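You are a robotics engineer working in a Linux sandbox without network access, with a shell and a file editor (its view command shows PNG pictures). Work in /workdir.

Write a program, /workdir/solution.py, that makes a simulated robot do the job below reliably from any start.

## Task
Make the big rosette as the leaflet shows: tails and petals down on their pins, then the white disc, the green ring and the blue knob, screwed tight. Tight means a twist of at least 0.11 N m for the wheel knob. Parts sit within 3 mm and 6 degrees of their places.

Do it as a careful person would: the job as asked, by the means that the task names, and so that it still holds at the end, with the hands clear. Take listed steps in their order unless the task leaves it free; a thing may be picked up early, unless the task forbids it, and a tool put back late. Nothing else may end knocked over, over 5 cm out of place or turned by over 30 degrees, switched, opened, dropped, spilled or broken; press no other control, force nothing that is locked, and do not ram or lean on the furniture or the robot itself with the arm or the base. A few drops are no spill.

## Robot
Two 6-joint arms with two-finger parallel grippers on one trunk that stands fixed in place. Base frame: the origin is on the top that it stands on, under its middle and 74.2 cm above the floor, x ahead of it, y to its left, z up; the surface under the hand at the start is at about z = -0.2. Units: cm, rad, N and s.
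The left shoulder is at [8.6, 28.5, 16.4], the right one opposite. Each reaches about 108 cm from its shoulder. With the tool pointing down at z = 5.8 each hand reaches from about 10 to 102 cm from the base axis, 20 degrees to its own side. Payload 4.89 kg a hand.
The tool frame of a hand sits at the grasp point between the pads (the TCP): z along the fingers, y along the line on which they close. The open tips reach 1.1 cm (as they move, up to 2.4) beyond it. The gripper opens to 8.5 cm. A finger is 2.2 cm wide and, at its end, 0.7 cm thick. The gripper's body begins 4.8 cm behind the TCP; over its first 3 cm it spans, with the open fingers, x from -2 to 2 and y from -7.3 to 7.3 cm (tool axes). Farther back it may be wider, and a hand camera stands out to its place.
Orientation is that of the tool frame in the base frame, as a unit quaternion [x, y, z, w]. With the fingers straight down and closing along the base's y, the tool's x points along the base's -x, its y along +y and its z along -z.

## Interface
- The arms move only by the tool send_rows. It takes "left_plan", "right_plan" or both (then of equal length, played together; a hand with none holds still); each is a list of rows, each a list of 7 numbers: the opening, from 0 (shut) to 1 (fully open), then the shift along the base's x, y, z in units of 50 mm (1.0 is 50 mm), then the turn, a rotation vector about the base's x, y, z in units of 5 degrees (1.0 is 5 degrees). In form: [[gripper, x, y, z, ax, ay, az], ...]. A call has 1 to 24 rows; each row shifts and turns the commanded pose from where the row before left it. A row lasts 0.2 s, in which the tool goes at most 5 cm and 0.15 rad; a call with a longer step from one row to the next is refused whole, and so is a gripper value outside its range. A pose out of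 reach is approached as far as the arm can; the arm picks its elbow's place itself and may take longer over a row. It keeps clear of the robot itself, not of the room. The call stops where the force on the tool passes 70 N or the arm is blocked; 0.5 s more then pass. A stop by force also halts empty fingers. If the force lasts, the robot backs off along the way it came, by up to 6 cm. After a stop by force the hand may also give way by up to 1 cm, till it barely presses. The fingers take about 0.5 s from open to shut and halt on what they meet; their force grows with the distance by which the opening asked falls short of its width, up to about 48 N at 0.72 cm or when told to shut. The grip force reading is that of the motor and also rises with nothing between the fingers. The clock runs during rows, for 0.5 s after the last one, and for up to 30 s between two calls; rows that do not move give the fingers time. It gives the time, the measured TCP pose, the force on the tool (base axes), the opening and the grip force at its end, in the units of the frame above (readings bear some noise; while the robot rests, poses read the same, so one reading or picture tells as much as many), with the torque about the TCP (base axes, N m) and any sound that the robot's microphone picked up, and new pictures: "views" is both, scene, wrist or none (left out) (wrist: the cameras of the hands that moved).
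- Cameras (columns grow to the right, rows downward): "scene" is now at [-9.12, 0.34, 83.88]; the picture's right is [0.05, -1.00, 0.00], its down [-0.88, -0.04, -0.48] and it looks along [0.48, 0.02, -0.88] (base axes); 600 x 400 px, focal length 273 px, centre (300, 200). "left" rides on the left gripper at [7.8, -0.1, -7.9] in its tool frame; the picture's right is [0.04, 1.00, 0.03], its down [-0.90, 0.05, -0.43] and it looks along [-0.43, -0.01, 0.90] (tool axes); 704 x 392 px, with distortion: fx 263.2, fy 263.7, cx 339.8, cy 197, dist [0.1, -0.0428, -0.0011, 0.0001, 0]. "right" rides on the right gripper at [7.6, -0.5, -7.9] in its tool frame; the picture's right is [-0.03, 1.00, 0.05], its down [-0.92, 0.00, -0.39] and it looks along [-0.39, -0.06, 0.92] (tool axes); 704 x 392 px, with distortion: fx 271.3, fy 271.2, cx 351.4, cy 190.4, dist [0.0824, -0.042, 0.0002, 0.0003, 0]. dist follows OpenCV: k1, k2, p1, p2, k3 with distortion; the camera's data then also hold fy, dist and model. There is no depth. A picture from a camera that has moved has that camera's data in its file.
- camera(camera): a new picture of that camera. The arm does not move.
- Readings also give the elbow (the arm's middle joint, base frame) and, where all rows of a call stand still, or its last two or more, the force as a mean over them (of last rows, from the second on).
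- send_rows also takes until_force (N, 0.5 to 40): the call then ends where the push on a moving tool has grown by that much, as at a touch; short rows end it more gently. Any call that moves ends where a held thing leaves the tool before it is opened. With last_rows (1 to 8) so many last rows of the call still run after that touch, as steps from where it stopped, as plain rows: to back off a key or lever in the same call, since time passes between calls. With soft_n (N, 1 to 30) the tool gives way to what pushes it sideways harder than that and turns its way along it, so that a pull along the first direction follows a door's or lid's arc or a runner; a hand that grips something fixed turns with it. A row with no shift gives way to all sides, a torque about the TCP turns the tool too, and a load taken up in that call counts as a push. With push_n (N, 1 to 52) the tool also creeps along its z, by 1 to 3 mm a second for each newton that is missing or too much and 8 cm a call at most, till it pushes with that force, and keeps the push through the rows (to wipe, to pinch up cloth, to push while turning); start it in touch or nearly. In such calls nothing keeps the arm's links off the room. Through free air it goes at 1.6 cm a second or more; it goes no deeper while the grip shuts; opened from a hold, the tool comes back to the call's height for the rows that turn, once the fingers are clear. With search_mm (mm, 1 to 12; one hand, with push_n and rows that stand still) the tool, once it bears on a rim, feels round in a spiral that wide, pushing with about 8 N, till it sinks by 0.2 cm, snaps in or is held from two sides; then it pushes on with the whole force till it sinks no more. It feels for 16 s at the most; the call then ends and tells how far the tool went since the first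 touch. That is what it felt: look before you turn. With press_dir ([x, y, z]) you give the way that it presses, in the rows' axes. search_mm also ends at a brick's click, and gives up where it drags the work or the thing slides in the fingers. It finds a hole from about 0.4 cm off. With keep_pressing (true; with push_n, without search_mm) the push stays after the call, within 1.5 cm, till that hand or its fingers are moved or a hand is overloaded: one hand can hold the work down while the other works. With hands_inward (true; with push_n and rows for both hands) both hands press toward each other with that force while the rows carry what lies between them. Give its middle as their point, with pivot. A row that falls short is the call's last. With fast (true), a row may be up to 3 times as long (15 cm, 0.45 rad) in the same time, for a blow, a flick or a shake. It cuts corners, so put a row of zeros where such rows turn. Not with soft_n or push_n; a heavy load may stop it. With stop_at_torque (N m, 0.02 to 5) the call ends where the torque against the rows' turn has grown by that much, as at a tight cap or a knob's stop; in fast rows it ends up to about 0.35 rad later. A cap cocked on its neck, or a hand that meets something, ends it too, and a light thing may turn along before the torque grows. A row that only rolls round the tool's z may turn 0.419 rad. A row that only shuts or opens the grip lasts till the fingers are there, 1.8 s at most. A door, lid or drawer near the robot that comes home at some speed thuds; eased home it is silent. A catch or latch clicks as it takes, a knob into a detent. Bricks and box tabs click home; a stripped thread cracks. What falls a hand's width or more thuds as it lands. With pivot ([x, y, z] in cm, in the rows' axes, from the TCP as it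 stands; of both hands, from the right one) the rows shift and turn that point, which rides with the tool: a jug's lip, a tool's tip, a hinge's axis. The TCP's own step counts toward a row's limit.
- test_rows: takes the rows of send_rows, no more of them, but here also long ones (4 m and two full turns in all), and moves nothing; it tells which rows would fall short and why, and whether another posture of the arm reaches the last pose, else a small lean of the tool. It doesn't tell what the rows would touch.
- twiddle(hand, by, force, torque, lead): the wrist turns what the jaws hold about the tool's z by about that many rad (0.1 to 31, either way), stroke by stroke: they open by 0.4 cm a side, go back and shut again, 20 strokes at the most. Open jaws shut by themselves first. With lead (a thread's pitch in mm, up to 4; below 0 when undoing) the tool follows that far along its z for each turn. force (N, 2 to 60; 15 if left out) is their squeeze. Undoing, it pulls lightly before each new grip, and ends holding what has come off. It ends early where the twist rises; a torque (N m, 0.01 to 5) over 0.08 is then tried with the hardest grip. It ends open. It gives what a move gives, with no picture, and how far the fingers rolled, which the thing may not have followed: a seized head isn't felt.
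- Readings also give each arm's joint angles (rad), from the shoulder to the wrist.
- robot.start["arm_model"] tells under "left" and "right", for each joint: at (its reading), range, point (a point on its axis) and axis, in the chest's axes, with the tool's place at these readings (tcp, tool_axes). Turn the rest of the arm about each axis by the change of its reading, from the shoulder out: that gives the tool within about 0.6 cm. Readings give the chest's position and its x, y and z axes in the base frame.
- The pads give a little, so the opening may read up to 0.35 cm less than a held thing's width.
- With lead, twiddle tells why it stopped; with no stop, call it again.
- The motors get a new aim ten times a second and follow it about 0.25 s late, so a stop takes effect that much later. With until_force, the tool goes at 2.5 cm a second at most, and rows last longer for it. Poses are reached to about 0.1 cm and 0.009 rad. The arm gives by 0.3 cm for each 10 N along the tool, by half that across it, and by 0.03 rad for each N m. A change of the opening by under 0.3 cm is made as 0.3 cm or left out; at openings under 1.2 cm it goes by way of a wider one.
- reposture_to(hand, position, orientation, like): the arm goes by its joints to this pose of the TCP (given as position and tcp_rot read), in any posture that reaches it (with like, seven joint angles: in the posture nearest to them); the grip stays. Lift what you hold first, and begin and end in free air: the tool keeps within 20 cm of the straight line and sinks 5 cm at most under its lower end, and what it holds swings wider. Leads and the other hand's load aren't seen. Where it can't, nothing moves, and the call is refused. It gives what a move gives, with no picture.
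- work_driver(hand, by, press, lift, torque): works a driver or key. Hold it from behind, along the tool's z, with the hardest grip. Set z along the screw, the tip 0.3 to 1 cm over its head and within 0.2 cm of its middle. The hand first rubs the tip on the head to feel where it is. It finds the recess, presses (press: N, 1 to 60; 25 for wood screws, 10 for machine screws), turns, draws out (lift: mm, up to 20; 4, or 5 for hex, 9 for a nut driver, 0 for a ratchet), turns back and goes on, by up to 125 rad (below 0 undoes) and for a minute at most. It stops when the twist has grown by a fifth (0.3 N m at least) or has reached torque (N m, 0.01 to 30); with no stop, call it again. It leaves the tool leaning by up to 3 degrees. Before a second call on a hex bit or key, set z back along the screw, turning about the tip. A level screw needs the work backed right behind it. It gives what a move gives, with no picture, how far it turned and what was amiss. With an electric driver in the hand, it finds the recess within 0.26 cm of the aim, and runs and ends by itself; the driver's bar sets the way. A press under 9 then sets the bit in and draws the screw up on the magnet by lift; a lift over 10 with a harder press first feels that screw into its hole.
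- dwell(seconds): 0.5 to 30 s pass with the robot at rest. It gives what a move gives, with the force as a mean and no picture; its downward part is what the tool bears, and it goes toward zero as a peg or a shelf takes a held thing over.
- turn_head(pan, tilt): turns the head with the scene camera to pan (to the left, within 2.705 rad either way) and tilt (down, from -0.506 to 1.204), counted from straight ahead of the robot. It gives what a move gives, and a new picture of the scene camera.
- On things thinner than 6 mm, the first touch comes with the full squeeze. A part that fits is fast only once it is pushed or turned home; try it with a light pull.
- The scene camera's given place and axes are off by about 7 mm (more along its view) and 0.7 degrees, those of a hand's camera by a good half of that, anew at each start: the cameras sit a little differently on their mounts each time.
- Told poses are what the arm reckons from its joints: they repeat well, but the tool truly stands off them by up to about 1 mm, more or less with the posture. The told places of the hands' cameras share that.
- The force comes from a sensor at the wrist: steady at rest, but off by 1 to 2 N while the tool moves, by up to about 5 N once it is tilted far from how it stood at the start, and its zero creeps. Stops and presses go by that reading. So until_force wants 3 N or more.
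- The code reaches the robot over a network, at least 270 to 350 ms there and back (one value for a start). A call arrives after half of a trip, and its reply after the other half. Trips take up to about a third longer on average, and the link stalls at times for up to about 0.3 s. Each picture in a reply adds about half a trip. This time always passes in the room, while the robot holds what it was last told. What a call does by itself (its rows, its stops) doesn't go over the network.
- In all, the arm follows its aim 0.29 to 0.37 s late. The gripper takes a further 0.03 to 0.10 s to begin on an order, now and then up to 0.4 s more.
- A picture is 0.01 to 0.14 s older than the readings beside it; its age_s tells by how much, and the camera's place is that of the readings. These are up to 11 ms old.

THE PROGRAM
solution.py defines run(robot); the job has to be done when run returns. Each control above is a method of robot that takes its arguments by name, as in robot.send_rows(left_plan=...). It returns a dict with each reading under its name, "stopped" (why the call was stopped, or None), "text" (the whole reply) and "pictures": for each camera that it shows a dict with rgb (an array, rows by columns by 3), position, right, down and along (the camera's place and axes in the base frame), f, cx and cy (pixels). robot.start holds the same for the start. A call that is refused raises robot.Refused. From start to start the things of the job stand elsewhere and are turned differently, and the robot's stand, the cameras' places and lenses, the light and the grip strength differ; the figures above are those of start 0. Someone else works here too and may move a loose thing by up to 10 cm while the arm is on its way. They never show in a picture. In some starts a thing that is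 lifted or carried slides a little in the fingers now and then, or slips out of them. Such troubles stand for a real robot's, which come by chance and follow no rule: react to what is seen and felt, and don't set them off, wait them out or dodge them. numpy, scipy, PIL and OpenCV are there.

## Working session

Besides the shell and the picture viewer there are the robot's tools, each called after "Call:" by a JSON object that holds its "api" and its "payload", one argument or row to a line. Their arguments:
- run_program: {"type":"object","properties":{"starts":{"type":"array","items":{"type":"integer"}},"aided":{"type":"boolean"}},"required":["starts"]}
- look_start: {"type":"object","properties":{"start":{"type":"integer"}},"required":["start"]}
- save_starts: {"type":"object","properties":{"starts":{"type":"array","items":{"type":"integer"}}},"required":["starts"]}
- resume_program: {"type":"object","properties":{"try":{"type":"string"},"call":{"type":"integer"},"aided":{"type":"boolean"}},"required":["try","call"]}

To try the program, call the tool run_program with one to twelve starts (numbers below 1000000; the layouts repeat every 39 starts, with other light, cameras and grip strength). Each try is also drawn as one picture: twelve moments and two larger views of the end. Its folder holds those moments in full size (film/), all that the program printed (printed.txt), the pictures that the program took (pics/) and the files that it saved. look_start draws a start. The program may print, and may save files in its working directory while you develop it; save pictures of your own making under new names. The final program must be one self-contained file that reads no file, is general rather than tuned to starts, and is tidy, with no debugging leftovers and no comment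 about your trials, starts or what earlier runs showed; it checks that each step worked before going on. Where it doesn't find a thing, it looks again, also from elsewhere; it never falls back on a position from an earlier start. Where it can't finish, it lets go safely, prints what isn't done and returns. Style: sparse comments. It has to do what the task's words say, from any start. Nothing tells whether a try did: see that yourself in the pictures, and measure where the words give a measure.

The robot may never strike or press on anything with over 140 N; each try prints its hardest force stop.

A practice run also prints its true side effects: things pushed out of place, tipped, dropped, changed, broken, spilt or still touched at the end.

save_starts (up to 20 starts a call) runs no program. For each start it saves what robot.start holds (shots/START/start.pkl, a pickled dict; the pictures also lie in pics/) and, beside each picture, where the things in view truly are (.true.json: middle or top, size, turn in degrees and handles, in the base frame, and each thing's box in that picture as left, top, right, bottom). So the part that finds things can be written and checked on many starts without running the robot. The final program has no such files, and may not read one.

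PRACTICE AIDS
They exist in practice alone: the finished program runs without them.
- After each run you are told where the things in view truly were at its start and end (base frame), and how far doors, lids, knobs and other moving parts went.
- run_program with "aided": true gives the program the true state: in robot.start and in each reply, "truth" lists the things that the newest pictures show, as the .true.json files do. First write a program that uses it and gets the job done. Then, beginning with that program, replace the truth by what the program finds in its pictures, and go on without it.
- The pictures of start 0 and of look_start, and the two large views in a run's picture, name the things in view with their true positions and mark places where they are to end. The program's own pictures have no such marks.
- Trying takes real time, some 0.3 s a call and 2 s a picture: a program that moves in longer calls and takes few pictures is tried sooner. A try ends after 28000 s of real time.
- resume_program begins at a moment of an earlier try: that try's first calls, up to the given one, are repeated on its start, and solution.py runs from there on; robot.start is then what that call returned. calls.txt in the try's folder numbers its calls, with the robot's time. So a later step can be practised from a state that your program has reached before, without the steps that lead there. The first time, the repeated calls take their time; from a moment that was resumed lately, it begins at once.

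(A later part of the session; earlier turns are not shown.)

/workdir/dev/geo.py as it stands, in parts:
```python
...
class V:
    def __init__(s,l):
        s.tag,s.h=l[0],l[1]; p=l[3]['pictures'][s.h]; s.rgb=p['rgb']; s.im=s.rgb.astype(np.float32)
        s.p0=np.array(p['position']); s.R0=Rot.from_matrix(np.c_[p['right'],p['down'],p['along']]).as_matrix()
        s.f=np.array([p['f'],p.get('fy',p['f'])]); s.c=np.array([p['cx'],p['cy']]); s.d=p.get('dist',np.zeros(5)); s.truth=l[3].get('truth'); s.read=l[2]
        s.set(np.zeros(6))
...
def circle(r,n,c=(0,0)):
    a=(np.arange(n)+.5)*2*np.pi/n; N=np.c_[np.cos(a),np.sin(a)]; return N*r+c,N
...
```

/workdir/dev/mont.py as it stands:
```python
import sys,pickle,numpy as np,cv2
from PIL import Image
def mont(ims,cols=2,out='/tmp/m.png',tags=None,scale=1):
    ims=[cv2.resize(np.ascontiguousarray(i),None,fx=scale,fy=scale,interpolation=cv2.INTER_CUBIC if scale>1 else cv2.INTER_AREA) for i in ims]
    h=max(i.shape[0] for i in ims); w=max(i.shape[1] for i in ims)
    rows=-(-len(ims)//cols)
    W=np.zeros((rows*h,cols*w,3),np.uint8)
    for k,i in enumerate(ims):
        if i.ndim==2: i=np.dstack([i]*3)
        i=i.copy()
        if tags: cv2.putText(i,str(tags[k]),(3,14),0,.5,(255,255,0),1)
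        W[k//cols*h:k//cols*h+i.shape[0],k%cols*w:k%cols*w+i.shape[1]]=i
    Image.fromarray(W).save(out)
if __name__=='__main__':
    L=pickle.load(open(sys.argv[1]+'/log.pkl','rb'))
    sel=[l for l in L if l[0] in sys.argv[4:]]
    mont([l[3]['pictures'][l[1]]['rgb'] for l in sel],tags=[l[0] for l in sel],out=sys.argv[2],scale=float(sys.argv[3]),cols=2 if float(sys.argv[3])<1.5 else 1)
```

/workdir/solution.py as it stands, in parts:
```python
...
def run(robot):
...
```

```bash
cd /workdir/dev
cat > p1_vision.py <<'EOF'
"""Makes the big rosette. Parts are found, gripped and seated by fitting their outlines to hand camera pictures."""
import itertools
from collections import namedtuple

import cv2
import numpy as np
from numpy.linalg import inv, norm
from scipy.ndimage import gaussian_filter1d
from scipy.spatial.transform import Rotation

DEG = np.pi / 180


# Poses are 4x4 matrices, lengths are in cm.

def pose_of(position, axes):
    pose = np.eye(4)
    pose[:3, :3], pose[:3, 3] = axes, position
    return pose


def shift(x=0.0, y=0.0, z=0.0):
    return pose_of([x, y, z], np.eye(3))


def turn(x=0.0, y=0.0, z=0.0):
    return pose_of(0, Rotation.from_rotvec([x, y, z]).as_matrix())


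def nudge(step):
    return pose_of(step[:3], Rotation.from_rotvec(step[3:6]).as_matrix())


def step_between(a, b):
    """Shift and rotation vector, in the outer axes, that lead from pose a to pose b."""
    return np.r_[b[:3, 3] - a[:3, 3], Rotation.from_matrix(b[:3, :3] @ a[:3, :3].T).as_rotvec()]


def stepped(pose, step):
    return pose_of(pose[:3, 3] + step[:3], nudge(step)[:3, :3] @ pose[:3, :3])


def carry(pose, points):
    return np.asarray(points) @ pose[:3, :3].T + pose[:3, 3]


def heading(pose):
    return np.arctan2(pose[1, 0], pose[0, 0])


def tilt(pose):
    return np.arccos(np.clip(abs(pose[2, 2]), 0, 1))


def level(pose):
    return shift(*pose[:3, 3]) @ turn(z=heading(pose))


def apart(a, b):
    return norm(a[:2, 3] - b[:2, 3])


def lifted(points, z):
    return np.c_[points, np.broadcast_to(z, len(points))]


# A shape is a list of upright prisms, each with samples of its outline. Those with corners are solid.

Prism = namedtuple("Prism", "points normals low high weight corners")
BEVEL = 0.06


def disk(radius, low, high, count, at=(0, 0), weight=1.0):
    angles = (np.arange(count) + 0.5) * 2 * np.pi / count
    normals = np.c_[np.cos(angles), np.sin(angles)]
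    points = radius * normals + at
    return Prism(points, normals, low, high, weight, points if high > low else None)


def slab(corners, counts, low, high):
    corners = np.array(corners, float)
    points, normals = [], []
    for a, b, count in zip(corners, np.roll(corners, -1, 0), counts):
        points += [a + (b - a) * (i + 1) / (count + 1) for i in range(count)]
        normals += [(b - a)[::-1] * [1, -1] / norm(b - a)] * count
    return Prism(np.array(points), np.array(normals), low, high, 1.0, corners)


def brass_tips(points, height):
    return Prism(np.array(points), np.zeros((len(points), 2)), height, height, 1.3, None)


def moved(shape, pose, scale=1.0, weight=1.0):
    axes, at, z = pose[:2, :2].T, pose[:2, 3], pose[2, 3]
    return [Prism(scale * p.points @ axes + at, p.normals @ axes, scale * p.low + z, scale * p.high + z,
                  p.weight * weight, None if p.corners is None else scale * p.corners @ axes + at) for p in shape]


# The kit's proportions; its size is measured at each start. Tails and petals point along their x, holes behind.
HOLES = {"tail": [(-4.5, 0), (-1.5, 0)], "petal": [(-2.4, 0), (-0.8, 0)],
         "disc": [(0, 0)], "ring": [(0, 0)], "knob": [(0, 0)]}
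SEATS = {"tail": [shift(7.7 - 0.4 * abs(k), 2.9 * k, 0.8) @ turn(z=14 * DEG * k) @ shift(4.5) for k in (-1, 0, 1)],
         "petal": [turn(z=60 * DEG * k) @ shift(5.3, 0, 1.6) for k in range(6)],
         "disc": [shift(z=2.4)], "ring": [shift(z=3.0)], "knob": [shift(z=4.0)]}
PINS = {kind: np.vstack([carry(seat, lifted(HOLES[kind], 0))[:, :2] for seat in SEATS[kind]])
        for kind in ("tail", "petal")}
PETAL_SIDE = [(-3.5, 0.59), (-1.3, 1.89), (0.3, 2.34), (1.5, 2.24), (2.5, 1.68), (3.2, 0.9)]
SHAPES = {
    "backing": [disk(6.2, 0, 1.6, 90),
                slab([(5.5, -3.82), (12.6, -4.86), (13.5, -4), (13.5, 4), (12.6, 4.86), (5.5, 3.82)],
                     [14, 0, 16, 0, 14, 0], 0, 0.8),
                disk(0.355, 1.6, 4.93, 16), brass_tips(PINS["petal"], 2.36)]
               + [disk(0.235, 0.8, 1.45, 8, pin) for pin in PINS["tail"]],
    "tail": [slab([(-5.5, -1.19), (5.5, -1.19), (4.1, 0), (5.5, 1.19), (-5.5, 1.19)], [16, 4, 4, 16, 6], 0, 0.8)]
            + [disk(0.272, 0.8, 0.8, 10, hole) for hole in HOLES["tail"]],
    "petal": [slab([(x, -y) for x, y in PETAL_SIDE] + [(3.53, 0)] + PETAL_SIDE[::-1],
                   [6, 4, 3, 3, 2, 2, 2, 2, 3, 3, 4, 6, 3], 0, 0.8)]
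             + [disk(0.272, 0.8, 0.8, 10, hole) for hole in HOLES["petal"]],
    "disc": [disk(4.99, 0, 0.6, 64), disk(1.49, 0.6, 1.6, 24), disk(0.42, 1.6, 1.6, 14)],
    "ring": [disk(2.895, 0, 0.95, 48), disk(1.548, 0.95, 0.95, 30)],
    "knob": [disk(1.895, 0, 1.4, 36), disk(1.515, 1.4, 1.4, 30)],
}
ROUND = ("disc", "ring", "knob")


def tip_reach(width):
    """How far the finger tips stand beyond the TCP at this opening."""
    return np.sqrt(5.715 ** 2 - (width / 2 - 0.53) ** 2) - 3.29


def finger_solids(tool, width):
    tip, half = tip_reach(width), width / 2
    blocks = [[(1.1, half, half + 0.8, tip), (1.1, half, half + 1.6, tip - 3.8)],
              [(1.4, half, half + 2.2, tip - 3.6), (2.0, min(half, 1.0), half + 3.6, -4.8)]]
    return [carry(tool, [(sx * x, side * y, z) for x, y0, y1, z in block for sx in (-1, 1) for y in (y0, y1)])
            for block in blocks for side in (-1, 1)]


def solid(prism, pose):
    return carry(pose, np.r_[lifted(prism.corners, prism.low), lifted(prism.corners, prism.high)])


def contrast(slope, colour, brightness):
    """Edge strength that counts a change of hue in full and a mere shadow little."""
    hue = (np.cross(slope, colour) ** 2).sum(-1) / brightness ** 2
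    return np.sqrt(hue + 0.04 * (slope ** 2).sum(-1)) / brightness


def told_pose(picture):
    axes = np.c_[picture["right"], picture["down"], picture["along"]]
    return pose_of(picture["position"], Rotation.from_matrix(axes).as_matrix())


class View:
    """A hand camera's picture. The mount's error is an array shared by all views of that camera."""

    def __init__(self, picture, mount, mount_error, width):
        self.rgb = np.asarray(picture["rgb"], np.float32)
        self.focal = np.array([picture["f"], picture.get("fy", picture["f"])])
        self.centre = np.array([picture["cx"], picture["cy"]]) - 0.5
        self.dist = picture.get("dist", np.zeros(5))
        self.told, self.mount_error = told_pose(picture), mount_error
        self.tool = self.told @ inv(mount)
        self.screens = finger_solids(self.tool, width)
        rows, columns = self.rgb.shape[:2]
        spots = np.mgrid[60:columns - 60:30, 20:rows * 2 // 3:20].reshape(2, -1).T
        self.grain = np.median(self.profiles(spots, np.tile([0.6, 0.8], (len(spots), 1)), 4)[1])

    @property
    def pose(self):
        return self.told @ nudge(self.mount_error)

    def project(self, points, camera=None):
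        local = carry(inv(self.pose if camera is None else camera), points)
        depth = np.maximum(local[..., 2], 0.5)
        x, y = local[..., 0] / depth, local[..., 1] / depth
        r2 = np.minimum(x * x + y * y, 2.5)
        k1, k2, p1, p2, k3 = self.dist
        gain = 1 + r2 * (k1 + r2 * (k2 + r2 * k3))
        bent = [x * gain + 2 * p1 * x * y + p2 * (r2 + 2 * x * x), y * gain + p1 * (r2 + 2 * y * y) + 2 * p2 * x * y]
        return np.stack(bent, -1) * self.focal + self.centre

    def colours(self, pixels, image=None):
        pixels = pixels.astype(np.float32)
        return cv2.remap(self.rgb if image is None else image, pixels[..., 0], pixels[..., 1], cv2.INTER_CUBIC,
                         borderMode=cv2.BORDER_REPLICATE)

    def covers(self, body, pixels, margin):
        hull = cv2.convexHull(self.project(body).astype(np.float32))[:, 0]
        outward = (np.roll(hull, -1, 0) - hull)[:, ::-1] * [1, -1]
        outward /= norm(outward, axis=1, keepdims=True) + 1e-9
        return (pixels @ outward.T - (hull * outward).sum(1)).max(-1) < margin

    def shows(self, pixels, screens=()):
        seen = ((pixels > 4) & (pixels < np.array(self.rgb.shape[1::-1]) - 5)).all(-1)
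        seen &= norm((pixels - self.centre) / self.focal, axis=-1) < 1.4
        for body in [*self.screens, *screens]:
            seen &= ~self.covers(body, pixels, 4)
        return seen

    def profiles(self, pixels, normals, reach):
        offsets = np.arange(-reach - 2, reach + 2.1, 0.5)
        line = pixels[:, None] + offsets[:, None] * normals[:, None]
        along = (normals[:, ::-1] * [1, -1])[:, None]
        raw = sum(self.colours(line + k * along) for k in (-1, 0, 1)) / 3
        colour = gaussian_filter1d(raw, 1.6, axis=1, mode="nearest")
        slope = 2 * gaussian_filter1d(raw, 1.6, axis=1, order=1, mode="nearest")
        return offsets, contrast(slope, colour, norm(colour, axis=2).mean(1, keepdims=True) + 30)

    def edges(self, pixels, normals, reach):
        """How far along each normal the likeliest edge lies; nan where there is none."""
        offsets, strength = self.profiles(pixels, normals, reach + 1)
        before, here, after = strength[:, 3:-5], strength[:, 4:-4], strength[:, 5:-3]
        peaks = np.where((here > before) & (here >= after) & (here > max(2.6 * self.grain, 0.004)), here, 0)
        best = np.arange(len(pixels)), (peaks * np.exp(-0.5 * (offsets[4:-4] / reach) ** 2)).argmax(1)
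        fine = 0.25 * (before - after)[best] / np.minimum((before - 2 * here + after)[best], -1e-9)
        return np.where(peaks[best] > 0, offsets[4:-4][best[1]] + fine, np.nan)

    def brass(self, pixels, reach):
        """Offsets to the spots that are yellower than the orange around them; nan where there is none."""
        grid = np.mgrid[-10:10.1:0.5, -10:10.1:0.5].T
        radius = norm(grid, axis=-1)
        offsets = np.full(pixels.shape, np.nan)
        for i, pixel in enumerate(pixels):
            patch = self.colours(pixel + grid)
            red, green, _ = np.median(patch[radius > 8], 0) + 1
            yellow = cv2.GaussianBlur(patch[..., 1] - patch[..., 0] * green / red, (0, 0), 1.5)
            noise = np.median(abs(yellow[radius > 8]))
            yellow *= radius < reach + 4
            if yellow.max() > max(5, 6 * noise) and red > 1.25 * green:
                mass = np.clip(yellow / yellow.max(), 0.35, 0.75) - 0.35
                offsets[i] = np.tensordot(mass, grid, 2) / mass.sum()
        return offsets

    def from_above(self, corner, cells, cell, z, screens=()):
        """The picture redrawn on a grid (x by y) at height z, and which cells are in sight."""
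        grid = np.indices(cells).transpose(1, 2, 0) * cell + corner
        pixels = self.project(np.dstack([grid, np.full(cells, z)]))
        blur = max(0.5, 0.4 * cell * self.focal[0] / (self.pose[2, 3] - z))
        return self.colours(pixels, cv2.GaussianBlur(self.rgb, (0, 0), blur)), self.shows(pixels, screens)

    def edge_map(self, corner, cells, cell, z, screens=()):
        """Strength and direction of the edges on such a grid."""
        colour, seen = self.from_above(corner, cells, cell, z, screens)
        dx, dy = cv2.Sobel(colour, -1, 0, 1) / 8, cv2.Sobel(colour, -1, 1, 0) / 8
        brightness = cv2.blur(norm(colour, axis=2), (5, 5)) + 30
        xx, yy, rising, falling = (contrast(d, colour, brightness) ** 2 for d in (dx, dy, dx + dy, dx - dy))
        return np.sqrt(xx + yy), np.arctan2((rising - falling) / 2, xx - yy) / 2, seen


def outline(view, shape, pose, screens=()):
    """Points, normals and weights of the outline that the view should show, in the shape's own frame."""
    eye = carry(inv(pose), view.pose[:3, 3])
    owner = np.concatenate([[i] * len(p.points) for i, p in enumerate(shape)])
    flat, normals = np.vstack([p.points for p in shape]), np.vstack([p.normals for p in shape])
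    low, high, weights = np.array([(p.low, p.high, p.weight) for p in shape])[owner].T
    facing = ((eye[:2] - flat) * normals).sum(1)
    z = np.where(facing > 0, low, high)
    slant = np.arctan2(facing, eye[2] - z)
    bevel = np.c_[normals * (np.cos(slant) - 1)[:, None], np.sign(slant) - np.sin(slant)]
    points = lifted(flat, z) + BEVEL * (high > low)[:, None] * bevel
    # A wall's foot is easily confused with its upper edge.
    weights = weights * np.where((high - low) * slant > 0.05, 0.4, 1)
    pixels = view.project(carry(pose, points))
    seen = view.shows(pixels, screens) & (weights > 0)
    for i, prism in enumerate(shape):
        if prism.corners is not None:
            seen &= ~(view.covers(solid(prism, pose), pixels, 3) & (z < prism.high - 0.01) & (owner != i))
    return points[seen], normals[seen], weights[seen]


Matches = namedtuple("Matches", "points normals targets weights share")


def match(view, shape, pose, reach, screens=()):
    """Pairs the outline with the picture's edges; share tells how much of it lies right on one."""
    points, normals, weights = outline(view, shape, pose, screens)
    if len(points) < 12:
        return Matches(np.zeros((0, 3)), np.zeros((0, 2)), np.zeros(0), np.zeros(0), 0.0)
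    pixels = view.project(carry(pose, points))
    along = view.project(carry(pose, points + 0.01 * lifted(normals[:, ::-1] * [-1, 1], 0))) - pixels
    across = along[:, ::-1] * [-1, 1] / (norm(along, axis=1, keepdims=True) + 1e-12)
    offsets = view.edges(pixels, across, reach)
    lines, tips = np.flatnonzero(normals.any(1)), np.flatnonzero(~normals.any(1))
    order = np.r_[lines, np.repeat(tips, 2)]
    offsets = np.r_[offsets[lines], view.brass(pixels[tips], min(reach, 4)).ravel()]
    across = np.r_[across[lines], np.tile(np.eye(2), (len(tips), 1))]
    found = np.isfinite(offsets)
    share = np.average(abs(offsets) < 1.2, weights=weights[order])
    targets = (pixels[order] * across).sum(1) + offsets
    return Matches(points[order][found], across[found], targets[found], weights[order][found], share)


def misfit(view, matches, pose, camera=None, scale=1.0):
    return (view.project(carry(pose, scale * matches.points), camera) * matches.normals).sum(1) - matches.targets


def refine(errors, weights, values, spread, tolerance):
    """Robust least squares; spread is how far each value is expected to be from zero."""
    spread = np.maximum(spread, 1e-6)
    start = errors(values)
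    slopes = np.stack([errors(values + 1e-5 * unit) - start for unit in np.eye(len(values))], 1) / 1e-5
    change = np.zeros(len(values))
    for k in (3, 2, 1.5, 1, 1, 1):
        trust = weights ** 2 / (1 + ((start + slopes @ change) / (k * tolerance)) ** 2) ** 2
        change = np.linalg.solve(slopes.T * trust @ slopes + np.diag(spread ** -2.0),
                                 -slopes.T * trust @ start - values / spread ** 2)
    return values + change


Fit = namedtuple("Fit", "pose share")
LYING = (2, 2, 0.5, 0.003, 0.003, 0.3)
ON_TABLE = (2, 2, 0.01, 0, 0, 0.3)


def fit(views, shape, guess, spread, reaches=(7, 4, 2, 2), held=None):
    """Draws the guessed pose onto the edges of all views. held are a gripped part's corners in the tool frame."""
    def match_all(reach):
        return [match(v, shape, guess @ nudge(values), reach, [] if held is None else [carry(v.tool, held)])
                for v in views]

    values = np.zeros(6)
    for reach in reaches:
        found = match_all(reach)
        values = refine(lambda x: np.concatenate([misfit(v, m, guess @ nudge(x)) for v, m in zip(views, found)]),
                        np.concatenate([m.weights for m in found]), values, spread, reach / 2)
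    return Fit(guess @ nudge(values), min(m.share for m in match_all(2)))


def calibrate(views, shape, guess, size_spread):
    """Finds the error of the camera's mount from views all round a known shape, and that shape's pose and size."""
    count = len(views)
    spread = np.r_[2, 2, 1, 0, 0, 0.3, size_spread, [0.4] * 3, [0.005] * 3, [0.012] * 3 * count]
    values = np.zeros(len(spread))
    values[7:13] = views[0].mount_error

    def poses(x):
        return [shift(*slack) @ guess @ nudge(x) for slack in x[13:].reshape(count, 3)]

    def errors(x):
        return np.concatenate([misfit(v, m, pose, v.told @ nudge(x[7:13]), (1 + x[6]) / size)
                               for v, m, pose in zip(views, found, poses(x))])

    for reach in (16, 12, 8, 4, 2, 2, 2):
        size = 1 + values[6]
        sized = moved(shape[:2] if reach > 4 else shape, np.eye(4), size)
        found = [match(v, sized, pose, reach) for v, pose in zip(views, poses(values))]
        values = refine(errors, np.concatenate([m.weights for m in found]), values, spread, reach / 2)
        views[0].mount_error[:] = values[7:13]
    return Fit(guess @ nudge(values), min(m.share for m in found)), 1 + values[6]


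def scan(view, shape, z, area, is_round, count, cell=0.15, screens=()):
    """The poses at height z in the area (two corners) where the shape's outline meets most edges."""
    bins = 12
    samples = []
    for prism in shape:
        if prism.normals.any() and np.ptp(prism.points) and np.ptp(prism.points, axis=0).max() > 2:
            above = [p.corners.astype(np.float32) for p in shape if p.corners is not None and p.high > prism.high]
            samples += [(*point, np.arctan2(normal[1], normal[0]), round(prism.high, 1))
                        for point, normal in zip(prism.points, prism.normals)
                        if all(cv2.pointPolygonTest(c, tuple(point), False) < 0 for c in above)]
    samples = np.array(samples[::1 + len(samples) // 120])
    extent = norm(samples[:, :2], axis=1).max()
    pad = int(extent / cell) + 2
    corner = np.array(area[0], float)
    nx, ny = ((area[1] - corner) / cell).astype(int) + 1
    responses = {}
    for height in set(samples[:, 3]):
        strength, direction, seen = view.edge_map(corner - pad * cell, (nx + 2 * pad, ny + 2 * pad), cell,
                                                  z + height, screens)
        sure = strength ** 2 / (strength ** 2 + 0.015 ** 2)
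        maps = [np.where(seen, sure * np.cos(direction - k * np.pi / bins) ** 8, 0.2) for k in range(bins)]
        responses[height] = [cv2.blur(cv2.dilate(m.astype(np.float32), np.ones((3, 3))), (2, 2)) for m in maps]
    best, best_angle = np.zeros((nx, ny), np.float32), np.zeros((nx, ny))
    for angle in np.linspace(0, 2 * np.pi, 1 if is_round else int(2.4 * extent / cell), endpoint=False):
        cells = np.rint(samples[:, :2] @ turn(z=angle)[:2, :2].T / cell).astype(int) + pad
        kinds = np.rint((samples[:, 2] + angle) * bins / np.pi).astype(int) % bins
        score = np.zeros((nx, ny), np.float32)
        for (i, j), k, height in zip(cells, kinds, samples[:, 3]):
            score += responses[height][k][i:i + nx, j:j + ny]
        best_angle[score > best] = angle
        best = np.maximum(best, score)
    window = np.ones((2 * int(1.2 / cell) + 1,) * 2)
    peaks = np.argwhere((best == cv2.dilate(best, window)) & (best > 0.3 * len(samples)))
    peaks = sorted(map(tuple, peaks), key=lambda peak: -best[peak])[:count]
    return [shift(*(corner + cell * np.array(peak)), z) @ turn(z=best_angle[peak]) for peak in peaks]


def paint(views, shape, pose):
    """The mean colour of a part's top face."""
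    body = shape[0]
    points = carry(pose, lifted(body.points - 0.25 * body.normals, body.high))
    found = [view.colours(view.project(points)[None])[0][view.shows(view.project(points))] for view in views]
    return np.median(np.maximum(np.vstack(found), 0), 0) + 8


def colour_name(rgb):
    red, green, blue = np.log(rgb)
    if blue - max(red, green) > 0.08:
        return "blue"
    if green - red > 0.25:
        return "green"
    if red - green > 0.2 and red - blue > 0.55:
        return "orange"
    return "white" if red - blue < 0.45 else "wood"
EOF
cat > dv.py <<'EOF'
import sys,pickle,time; sys.path.insert(0,'/workdir/dev')
from p1_vision import *
from mont import mont
np.set_printoptions(precision=3,suppress=True,linewidth=170)
RUNS=['004_start0']+[f'005_start{s}' for s in(3,5,8,9,14,19)]
def load(run):
    out=[]; err={'left':np.zeros(6),'right':np.zeros(6)}
    st=pickle.load(open('/workdir/shots/%s/start.pkl'%run.split('start')[1],'rb'))
    for l in pickle.load(open(f'/workdir/runs/{run}/log.pkl','rb')):
        h=l[1]
        if h=='scene': continue
        m=inv(pose_of(st[h+'_position'],Rotation.from_quat(st[h+'_tcp_rot']).as_matrix()))@told_pose(st['pictures'][h])
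        v=View(l[3]['pictures'][h],m,err[h],8.53); v.tag,v.h,v.truth=l[0],h,l[3]['truth']; out.append(v)
    return out
def draw(v,items,k=2,crop=None,screens=()):
    im=cv2.resize(np.clip(v.rgb*min(2,110/v.rgb.mean()),0,255).astype(np.uint8),None,fx=k,fy=k,interpolation=cv2.INTER_CUBIC); allp=[]
    for b in [*v.screens,*screens]: cv2.polylines(im,[cv2.convexHull(((v.project(b)+.5)*k).astype(np.int32))],True,(0,0,255))
    for sh,pose in items:
        p,n,w=outline(v,sh,pose,screens)
        if not len(p): continue
        px=(v.project(carry(pose,p))+.5)*k; allp.append(px)
        for u in px: cv2.circle(im,tuple(u.astype(int)),1,(255,0,255),-1)
        m=match(v,sh,pose,2,screens)
        if len(m.points):
          for u,e in zip((v.project(carry(pose,m.points))+.5)*k,misfit(v,m,pose)):
            if abs(e)<1.2: cv2.circle(im,tuple(u.astype(int)),1,(0,255,255),-1)
    if crop and allp:
        a=np.vstack(allp); c=((a.min(0)+a.max(0))/2).astype(int); x=np.clip(c[0]-crop//2,0,im.shape[1]-crop); y=np.clip(c[1]-crop//2,0,max(0,im.shape[0]-crop)); im=im[y:y+crop,x:x+crop]
    return im
EOF
cat > t5.py <<'EOF'
from dv import *
for r in RUNS:
    L=load(r); S=[v for v in L if v.tag=='survey']
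    B=[t for v in L for t in v.truth if t['name']=='rosette backing'][0]; T=shift(*B['centre'][:2],B['foot_top_z'][0])@turn(z=(B['yaw']-90)*DEG)@shift(-3.65*B['size'][1]/19.7)
    sh=moved(SHAPES['backing'],np.eye(4),.96); t0=time.time(); print('=====',r)
    best=None
    for v in S:
        F=[fit([v],sh,g,LYING) for g in scan(v,sh,-.5,((12,-20),(58,35)),False,3,.3)]
        print(' back',[(round(f.share,2),round(apart(f.pose,T),2)) for f in F])
        best=max(F+([best] if best else []),key=lambda f:f.share)
    for h in('left','right'):
        vs=[v for v in L if v.tag=='back' and v.h==h]; f,s=calibrate(vs,sh,best.pose,.03)
        print(' cal',step_between(T,f.pose)[[0,1,2,5]],round(s*.96,4),round(f.share,2),vs[0].mount_error,round(vs[0].grain,4))
    for v in S:
        for k in (('tail','disc','ring','knob') if v.h=='left' else ('petal',)):
            sh=moved(SHAPES[k],np.eye(4),s*.96); o=[];bad=[]
            for g in scan(v,sh,T[2,3]+.8,((10,0),(60,62)) if v.h=='left' else ((10,-55),(60,10)),k in ROUND,12):
                f=fit([v],sh,g,LYING,(3,2,2))
                if f.share==0: continue
                d=min([apart(f.pose,shift(*t['centre'])) for t in v.truth if t['name'].endswith(k)]+[99]); c=paint([v],sh,f.pose)
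                if d<1.5: o.append(f'{f.share:.2f} {d:.1f} {colour_name(c)} {np.log(c[0]/c[1]):.2f} {np.log(c[0]/c[2]):.2f}')
                else: bad.append((round(float(f.share),2),colour_name(c)))
            print('  ',k,len(o),o[:3],'| false',sorted(bad)[::-1][:2])
    print(round(time.time()-t0))
EOF
export OMP_NUM_THREADS=1 OPENBLAS_NUM_THREADS=1; python3 t5.py | sed 's/np.float64//g'
```

```text
===== 004_start0
 back [((0.82), (0.79)), ((0.34), (20.78)), ((0.36), (31.42))]
 back [((0.94), (0.82)), ((0.26), (30.34)), ((0.32), (23.58))]
 cal [ 0.018 -0.008  0.05   0.007] 0.9455 0.92 [-0.202 -0.527 -0.101  0.003 -0.005 -0.004] 0.0017
 cal [-0.011 -0.026  0.025  0.008] 0.949 0.88 [-0.279  0.068  0.547 -0.002  0.001 -0.   ] 0.0027
   tail 3 ['1.00 0.0 white -0.00 0.15', '1.00 0.1 green -0.74 -0.07', '1.00 0.1 orange 0.55 1.86'] | false [(0.7, 'wood'), (0.62, 'wood')]
   disc 1 ['0.98 0.1 white 0.02 0.16'] | false [(0.55, 'wood'), (0.51, 'wood')]
   ring 1 ['0.95 0.2 green -0.74 -0.12'] | false [(0.67, 'wood'), (0.62, 'white')]
   knob 1 ['0.65 0.2 blue -0.02 -0.13'] | false [(0.51, 'wood'), (0.51, 'wood')]
   petal 6 ['0.95 0.1 orange 0.51 1.64', '1.00 0.1 orange 0.49 1.64', '0.98 0.1 orange 0.47 1.50'] | false [(0.56, 'wood'), (0.53, 'orange')]
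3
===== 005_start3
 back [((0.81), (0.95)), ((0.37), (25.4)), ((0.31), (25.06))]
 back [((0.87), (0.54)), ((0.36), (22.28)), ((0.39), (28.06))]
 cal [0.019 0.004 0.049 0.01 ] 0.9289 0.87 [ 0.301 -0.189 -0.698  0.001 -0.005 -0.006] 0.0012
 cal [0.017 0.045 0.052 0.012] 0.9326 0.88 [ 0.513  0.201 -0.253 -0.    -0.002 -0.001] 0.0013
   tail 3 ['1.00 0.0 green -0.41 0.09', '1.00 0.0 white 0.10 0.10', '1.00 0.0 orange 0.63 1.24'] | false [(0.68, 'orange'), (0.61, 'orange')]
   disc 1 ['0.96 0.1 white 0.10 0.12'] | false [(0.58, 'white'), (0.51, 'white')]
   ring 1 ['1.00 0.1 green -0.41 -0.00'] | false [(0.69, 'white'), (0.65, 'orange')]
   knob 1 ['0.67 0.5 blue 0.08 -0.10'] | false [(0.7, 'wood'), (0.69, 'white')]
   petal 6 ['0.98 0.2 orange 0.52 1.23', '1.00 0.2 orange 0.53 1.31', '1.00 0.1 orange 0.57 1.37'] | false [(0.66, 'white'), (0.6, 'orange')]
2
===== 005_start5
 back [((0.82), (0.18)), ((0.45), (27.21)), ((0.37), (21.85))]
 back [((0.87), (0.58)), ((0.29), (21.73)), ((0.32), (21.63))]
 cal [-0.031 -0.06   0.027 -0.005] 0.9615 0.88 [ 0.054  0.058  0.191 -0.002  0.003  0.003] 0.0027
 cal [-0.031 -0.109  0.077 -0.006] 0.9614 0.89 [ 0.392 -0.121 -0.178  0.002 -0.003 -0.007] 0.0031
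   tail 3 ['1.00 0.1 white 0.00 0.05', '1.00 0.1 green -0.55 -0.09', '1.00 0.0 orange 0.42 1.13'] | false [(0.69, 'white'), (0.68, 'orange')]
   disc 1 ['0.94 0.1 white 0.00 0.06'] | false [(0.64, 'wood'), (0.63, 'white')]
   ring 1 ['0.89 0.1 green -0.56 -0.12'] | false [(0.6, 'white'), (0.58, 'white')]
   knob 1 ['0.81 0.1 blue 0.00 -0.22'] | false [(0.63, 'white'), (0.57, 'white')]
   petal 6 ['1.00 0.1 orange 0.45 1.23', '1.00 0.1 orange 0.42 1.24', '1.00 0.1 orange 0.43 1.30'] | false [(0.56, 'orange'), (0.55, 'white')]
2
===== 005_start8
 back [((0.8), (0.7)), ((0.46), (32.3)), ((0.29), (31.1))]
 back [((0.95), (0.5)), ((0.39), (27.46)), ((0.28), (26.68))]
 cal [ 0.05   0.074  0.056 -0.011] 0.9471 0.8 [-0.486  0.085  0.017 -0.007 -0.006 -0.003] 0.0028
 cal [-0.09   0.044 -0.044 -0.003] 0.9379 0.9 [ 0.315 -0.337  0.146 -0.002 -0.002 -0.   ] 0.0017
   tail 3 ['0.98 0.1 green -0.38 0.16', '1.00 0.2 white 0.06 0.11', '0.97 0.1 orange 0.50 0.95'] | false [(0.68, 'white'), (0.67, 'green')]
   disc 1 ['0.92 0.2 white 0.06 0.13'] | false [(0.58, 'white'), (0.58, 'orange')]
   ring 1 ['0.98 0.1 green -0.47 -0.01'] | false [(0.69, 'white'), (0.66, 'wood')]
   knob 1 ['0.63 0.5 blue 0.02 -0.12'] | false [(0.73, 'white'), (0.7, 'orange')]
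   petal 6 ['1.00 0.0 orange 0.40 1.09', '1.00 0.1 orange 0.31 0.83', '0.95 0.1 orange 0.35 0.95'] | false [(0.58, 'white'), (0.56, 'white')]
2
===== 005_start9
 back [((0.89), (0.81)), ((0.4), (27.78)), ((0.3), (25.46))]
 back [((0.88), (0.6)), ((0.36), (26.89)), ((0.34), (27.04))]
 cal [0.067 0.021 0.057 0.01 ] 0.9521 0.92 [ 0.24  -0.298  1.167  0.001  0.003  0.001] 0.0021
 cal [0.084 0.021 0.078 0.011] 0.9335 0.87 [ 0.023  0.035 -0.694  0.005  0.001  0.001] 0.002
   tail 3 ['1.00 0.1 white 0.01 0.02', '1.00 0.0 green -0.73 -0.23', '0.99 0.2 orange 0.56 1.44'] | false [(0.66, 'wood'), (0.61, 'orange')]
   disc 1 ['0.97 0.1 white 0.03 0.05'] | false [(0.64, 'orange'), (0.52, 'white')]
   ring 1 ['0.95 0.1 green -0.64 -0.19'] | false [(0.71, 'white'), (0.61, 'orange')]
   knob 1 ['0.68 0.2 blue 0.00 -0.15'] | false [(0.7, 'white'), (0.6, 'white')]
   petal 6 ['1.00 0.1 orange 0.47 0.97', '1.00 0.1 orange 0.45 0.89', '1.00 0.1 orange 0.46 0.95'] | false [(0.55, 'orange'), (0.53, 'white')]
2
===== 005_start14
 back [((0.78), (0.85)), ((0.38), (27.89)), ((0.33), (19.16))]
 back [((0.8), (0.97)), ((0.28), (23.5)), ((0.33), (20.36))]
 cal [-0.021 -0.07  -0.015 -0.003] 0.9301 0.88 [ 0.255 -0.226  0.553 -0.003 -0.004  0.   ] 0.0019
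 cal [ 0.01  -0.047 -0.031 -0.008] 0.9274 0.83 [-0.118 -0.085  0.504  0.001  0.003  0.   ] 0.0018
   tail 3 ['1.00 0.1 white -0.00 0.06', '1.00 0.1 green -0.81 -0.00', '0.99 0.1 orange 0.61 1.25'] | false [(0.79, 'wood'), (0.76, 'white')]
   disc 1 ['0.99 0.1 white -0.01 0.06'] | false [(0.6, 'wood'), (0.52, 'white')]
   ring 1 ['0.91 0.1 green -0.80 0.04'] | false [(0.72, 'wood'), (0.72, 'green')]
   knob 1 ['0.61 0.1 blue -0.10 -0.53'] | false [(0.85, 'white'), (0.74, 'white')]
   petal 6 ['0.95 0.0 orange 0.52 1.89', '1.00 0.2 orange 0.54 2.10', '1.00 0.2 orange 0.54 2.00'] | false [(0.7, 'white'), (0.66, 'orange')]
2
===== 005_start19
 back [((0.77), (0.99)), ((0.4), (24.57)), ((0.45), (22.73))]
 back [((0.86), (1.04)), ((0.34), (26.39)), ((0.3), (21.41))]
 cal [ 0.005 -0.096  0.09  -0.007] 0.9352 0.92 [ 0.179  0.147  0.109  0.002 -0.    -0.004] 0.0019
 cal [-0.047 -0.062  0.032 -0.011] 0.9375 0.83 [-0.178 -0.191  0.368 -0.011  0.002  0.001] 0.0023
   tail 3 ['1.00 0.1 white 0.01 0.13', '1.00 0.1 green -0.67 -0.04', '0.99 0.1 orange 0.51 1.22'] | false [(0.74, 'wood'), (0.71, 'white')]
   disc 1 ['0.99 0.1 white -0.00 0.10'] | false [(0.51, 'wood'), (0.51, 'orange')]
   ring 1 ['0.95 0.1 green -0.64 0.08'] | false [(0.73, 'white'), (0.65, 'wood')]
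   knob 1 ['0.63 0.2 blue -0.06 -0.16'] | false [(0.64, 'wood'), (0.61, 'wood')]
   petal 6 ['0.98 0.1 orange 0.70 1.44', '1.00 0.1 orange 0.73 1.58', '0.98 0.1 orange 0.69 1.40'] | false [(0.62, 'orange'), (0.61, 'orange')]
2
```

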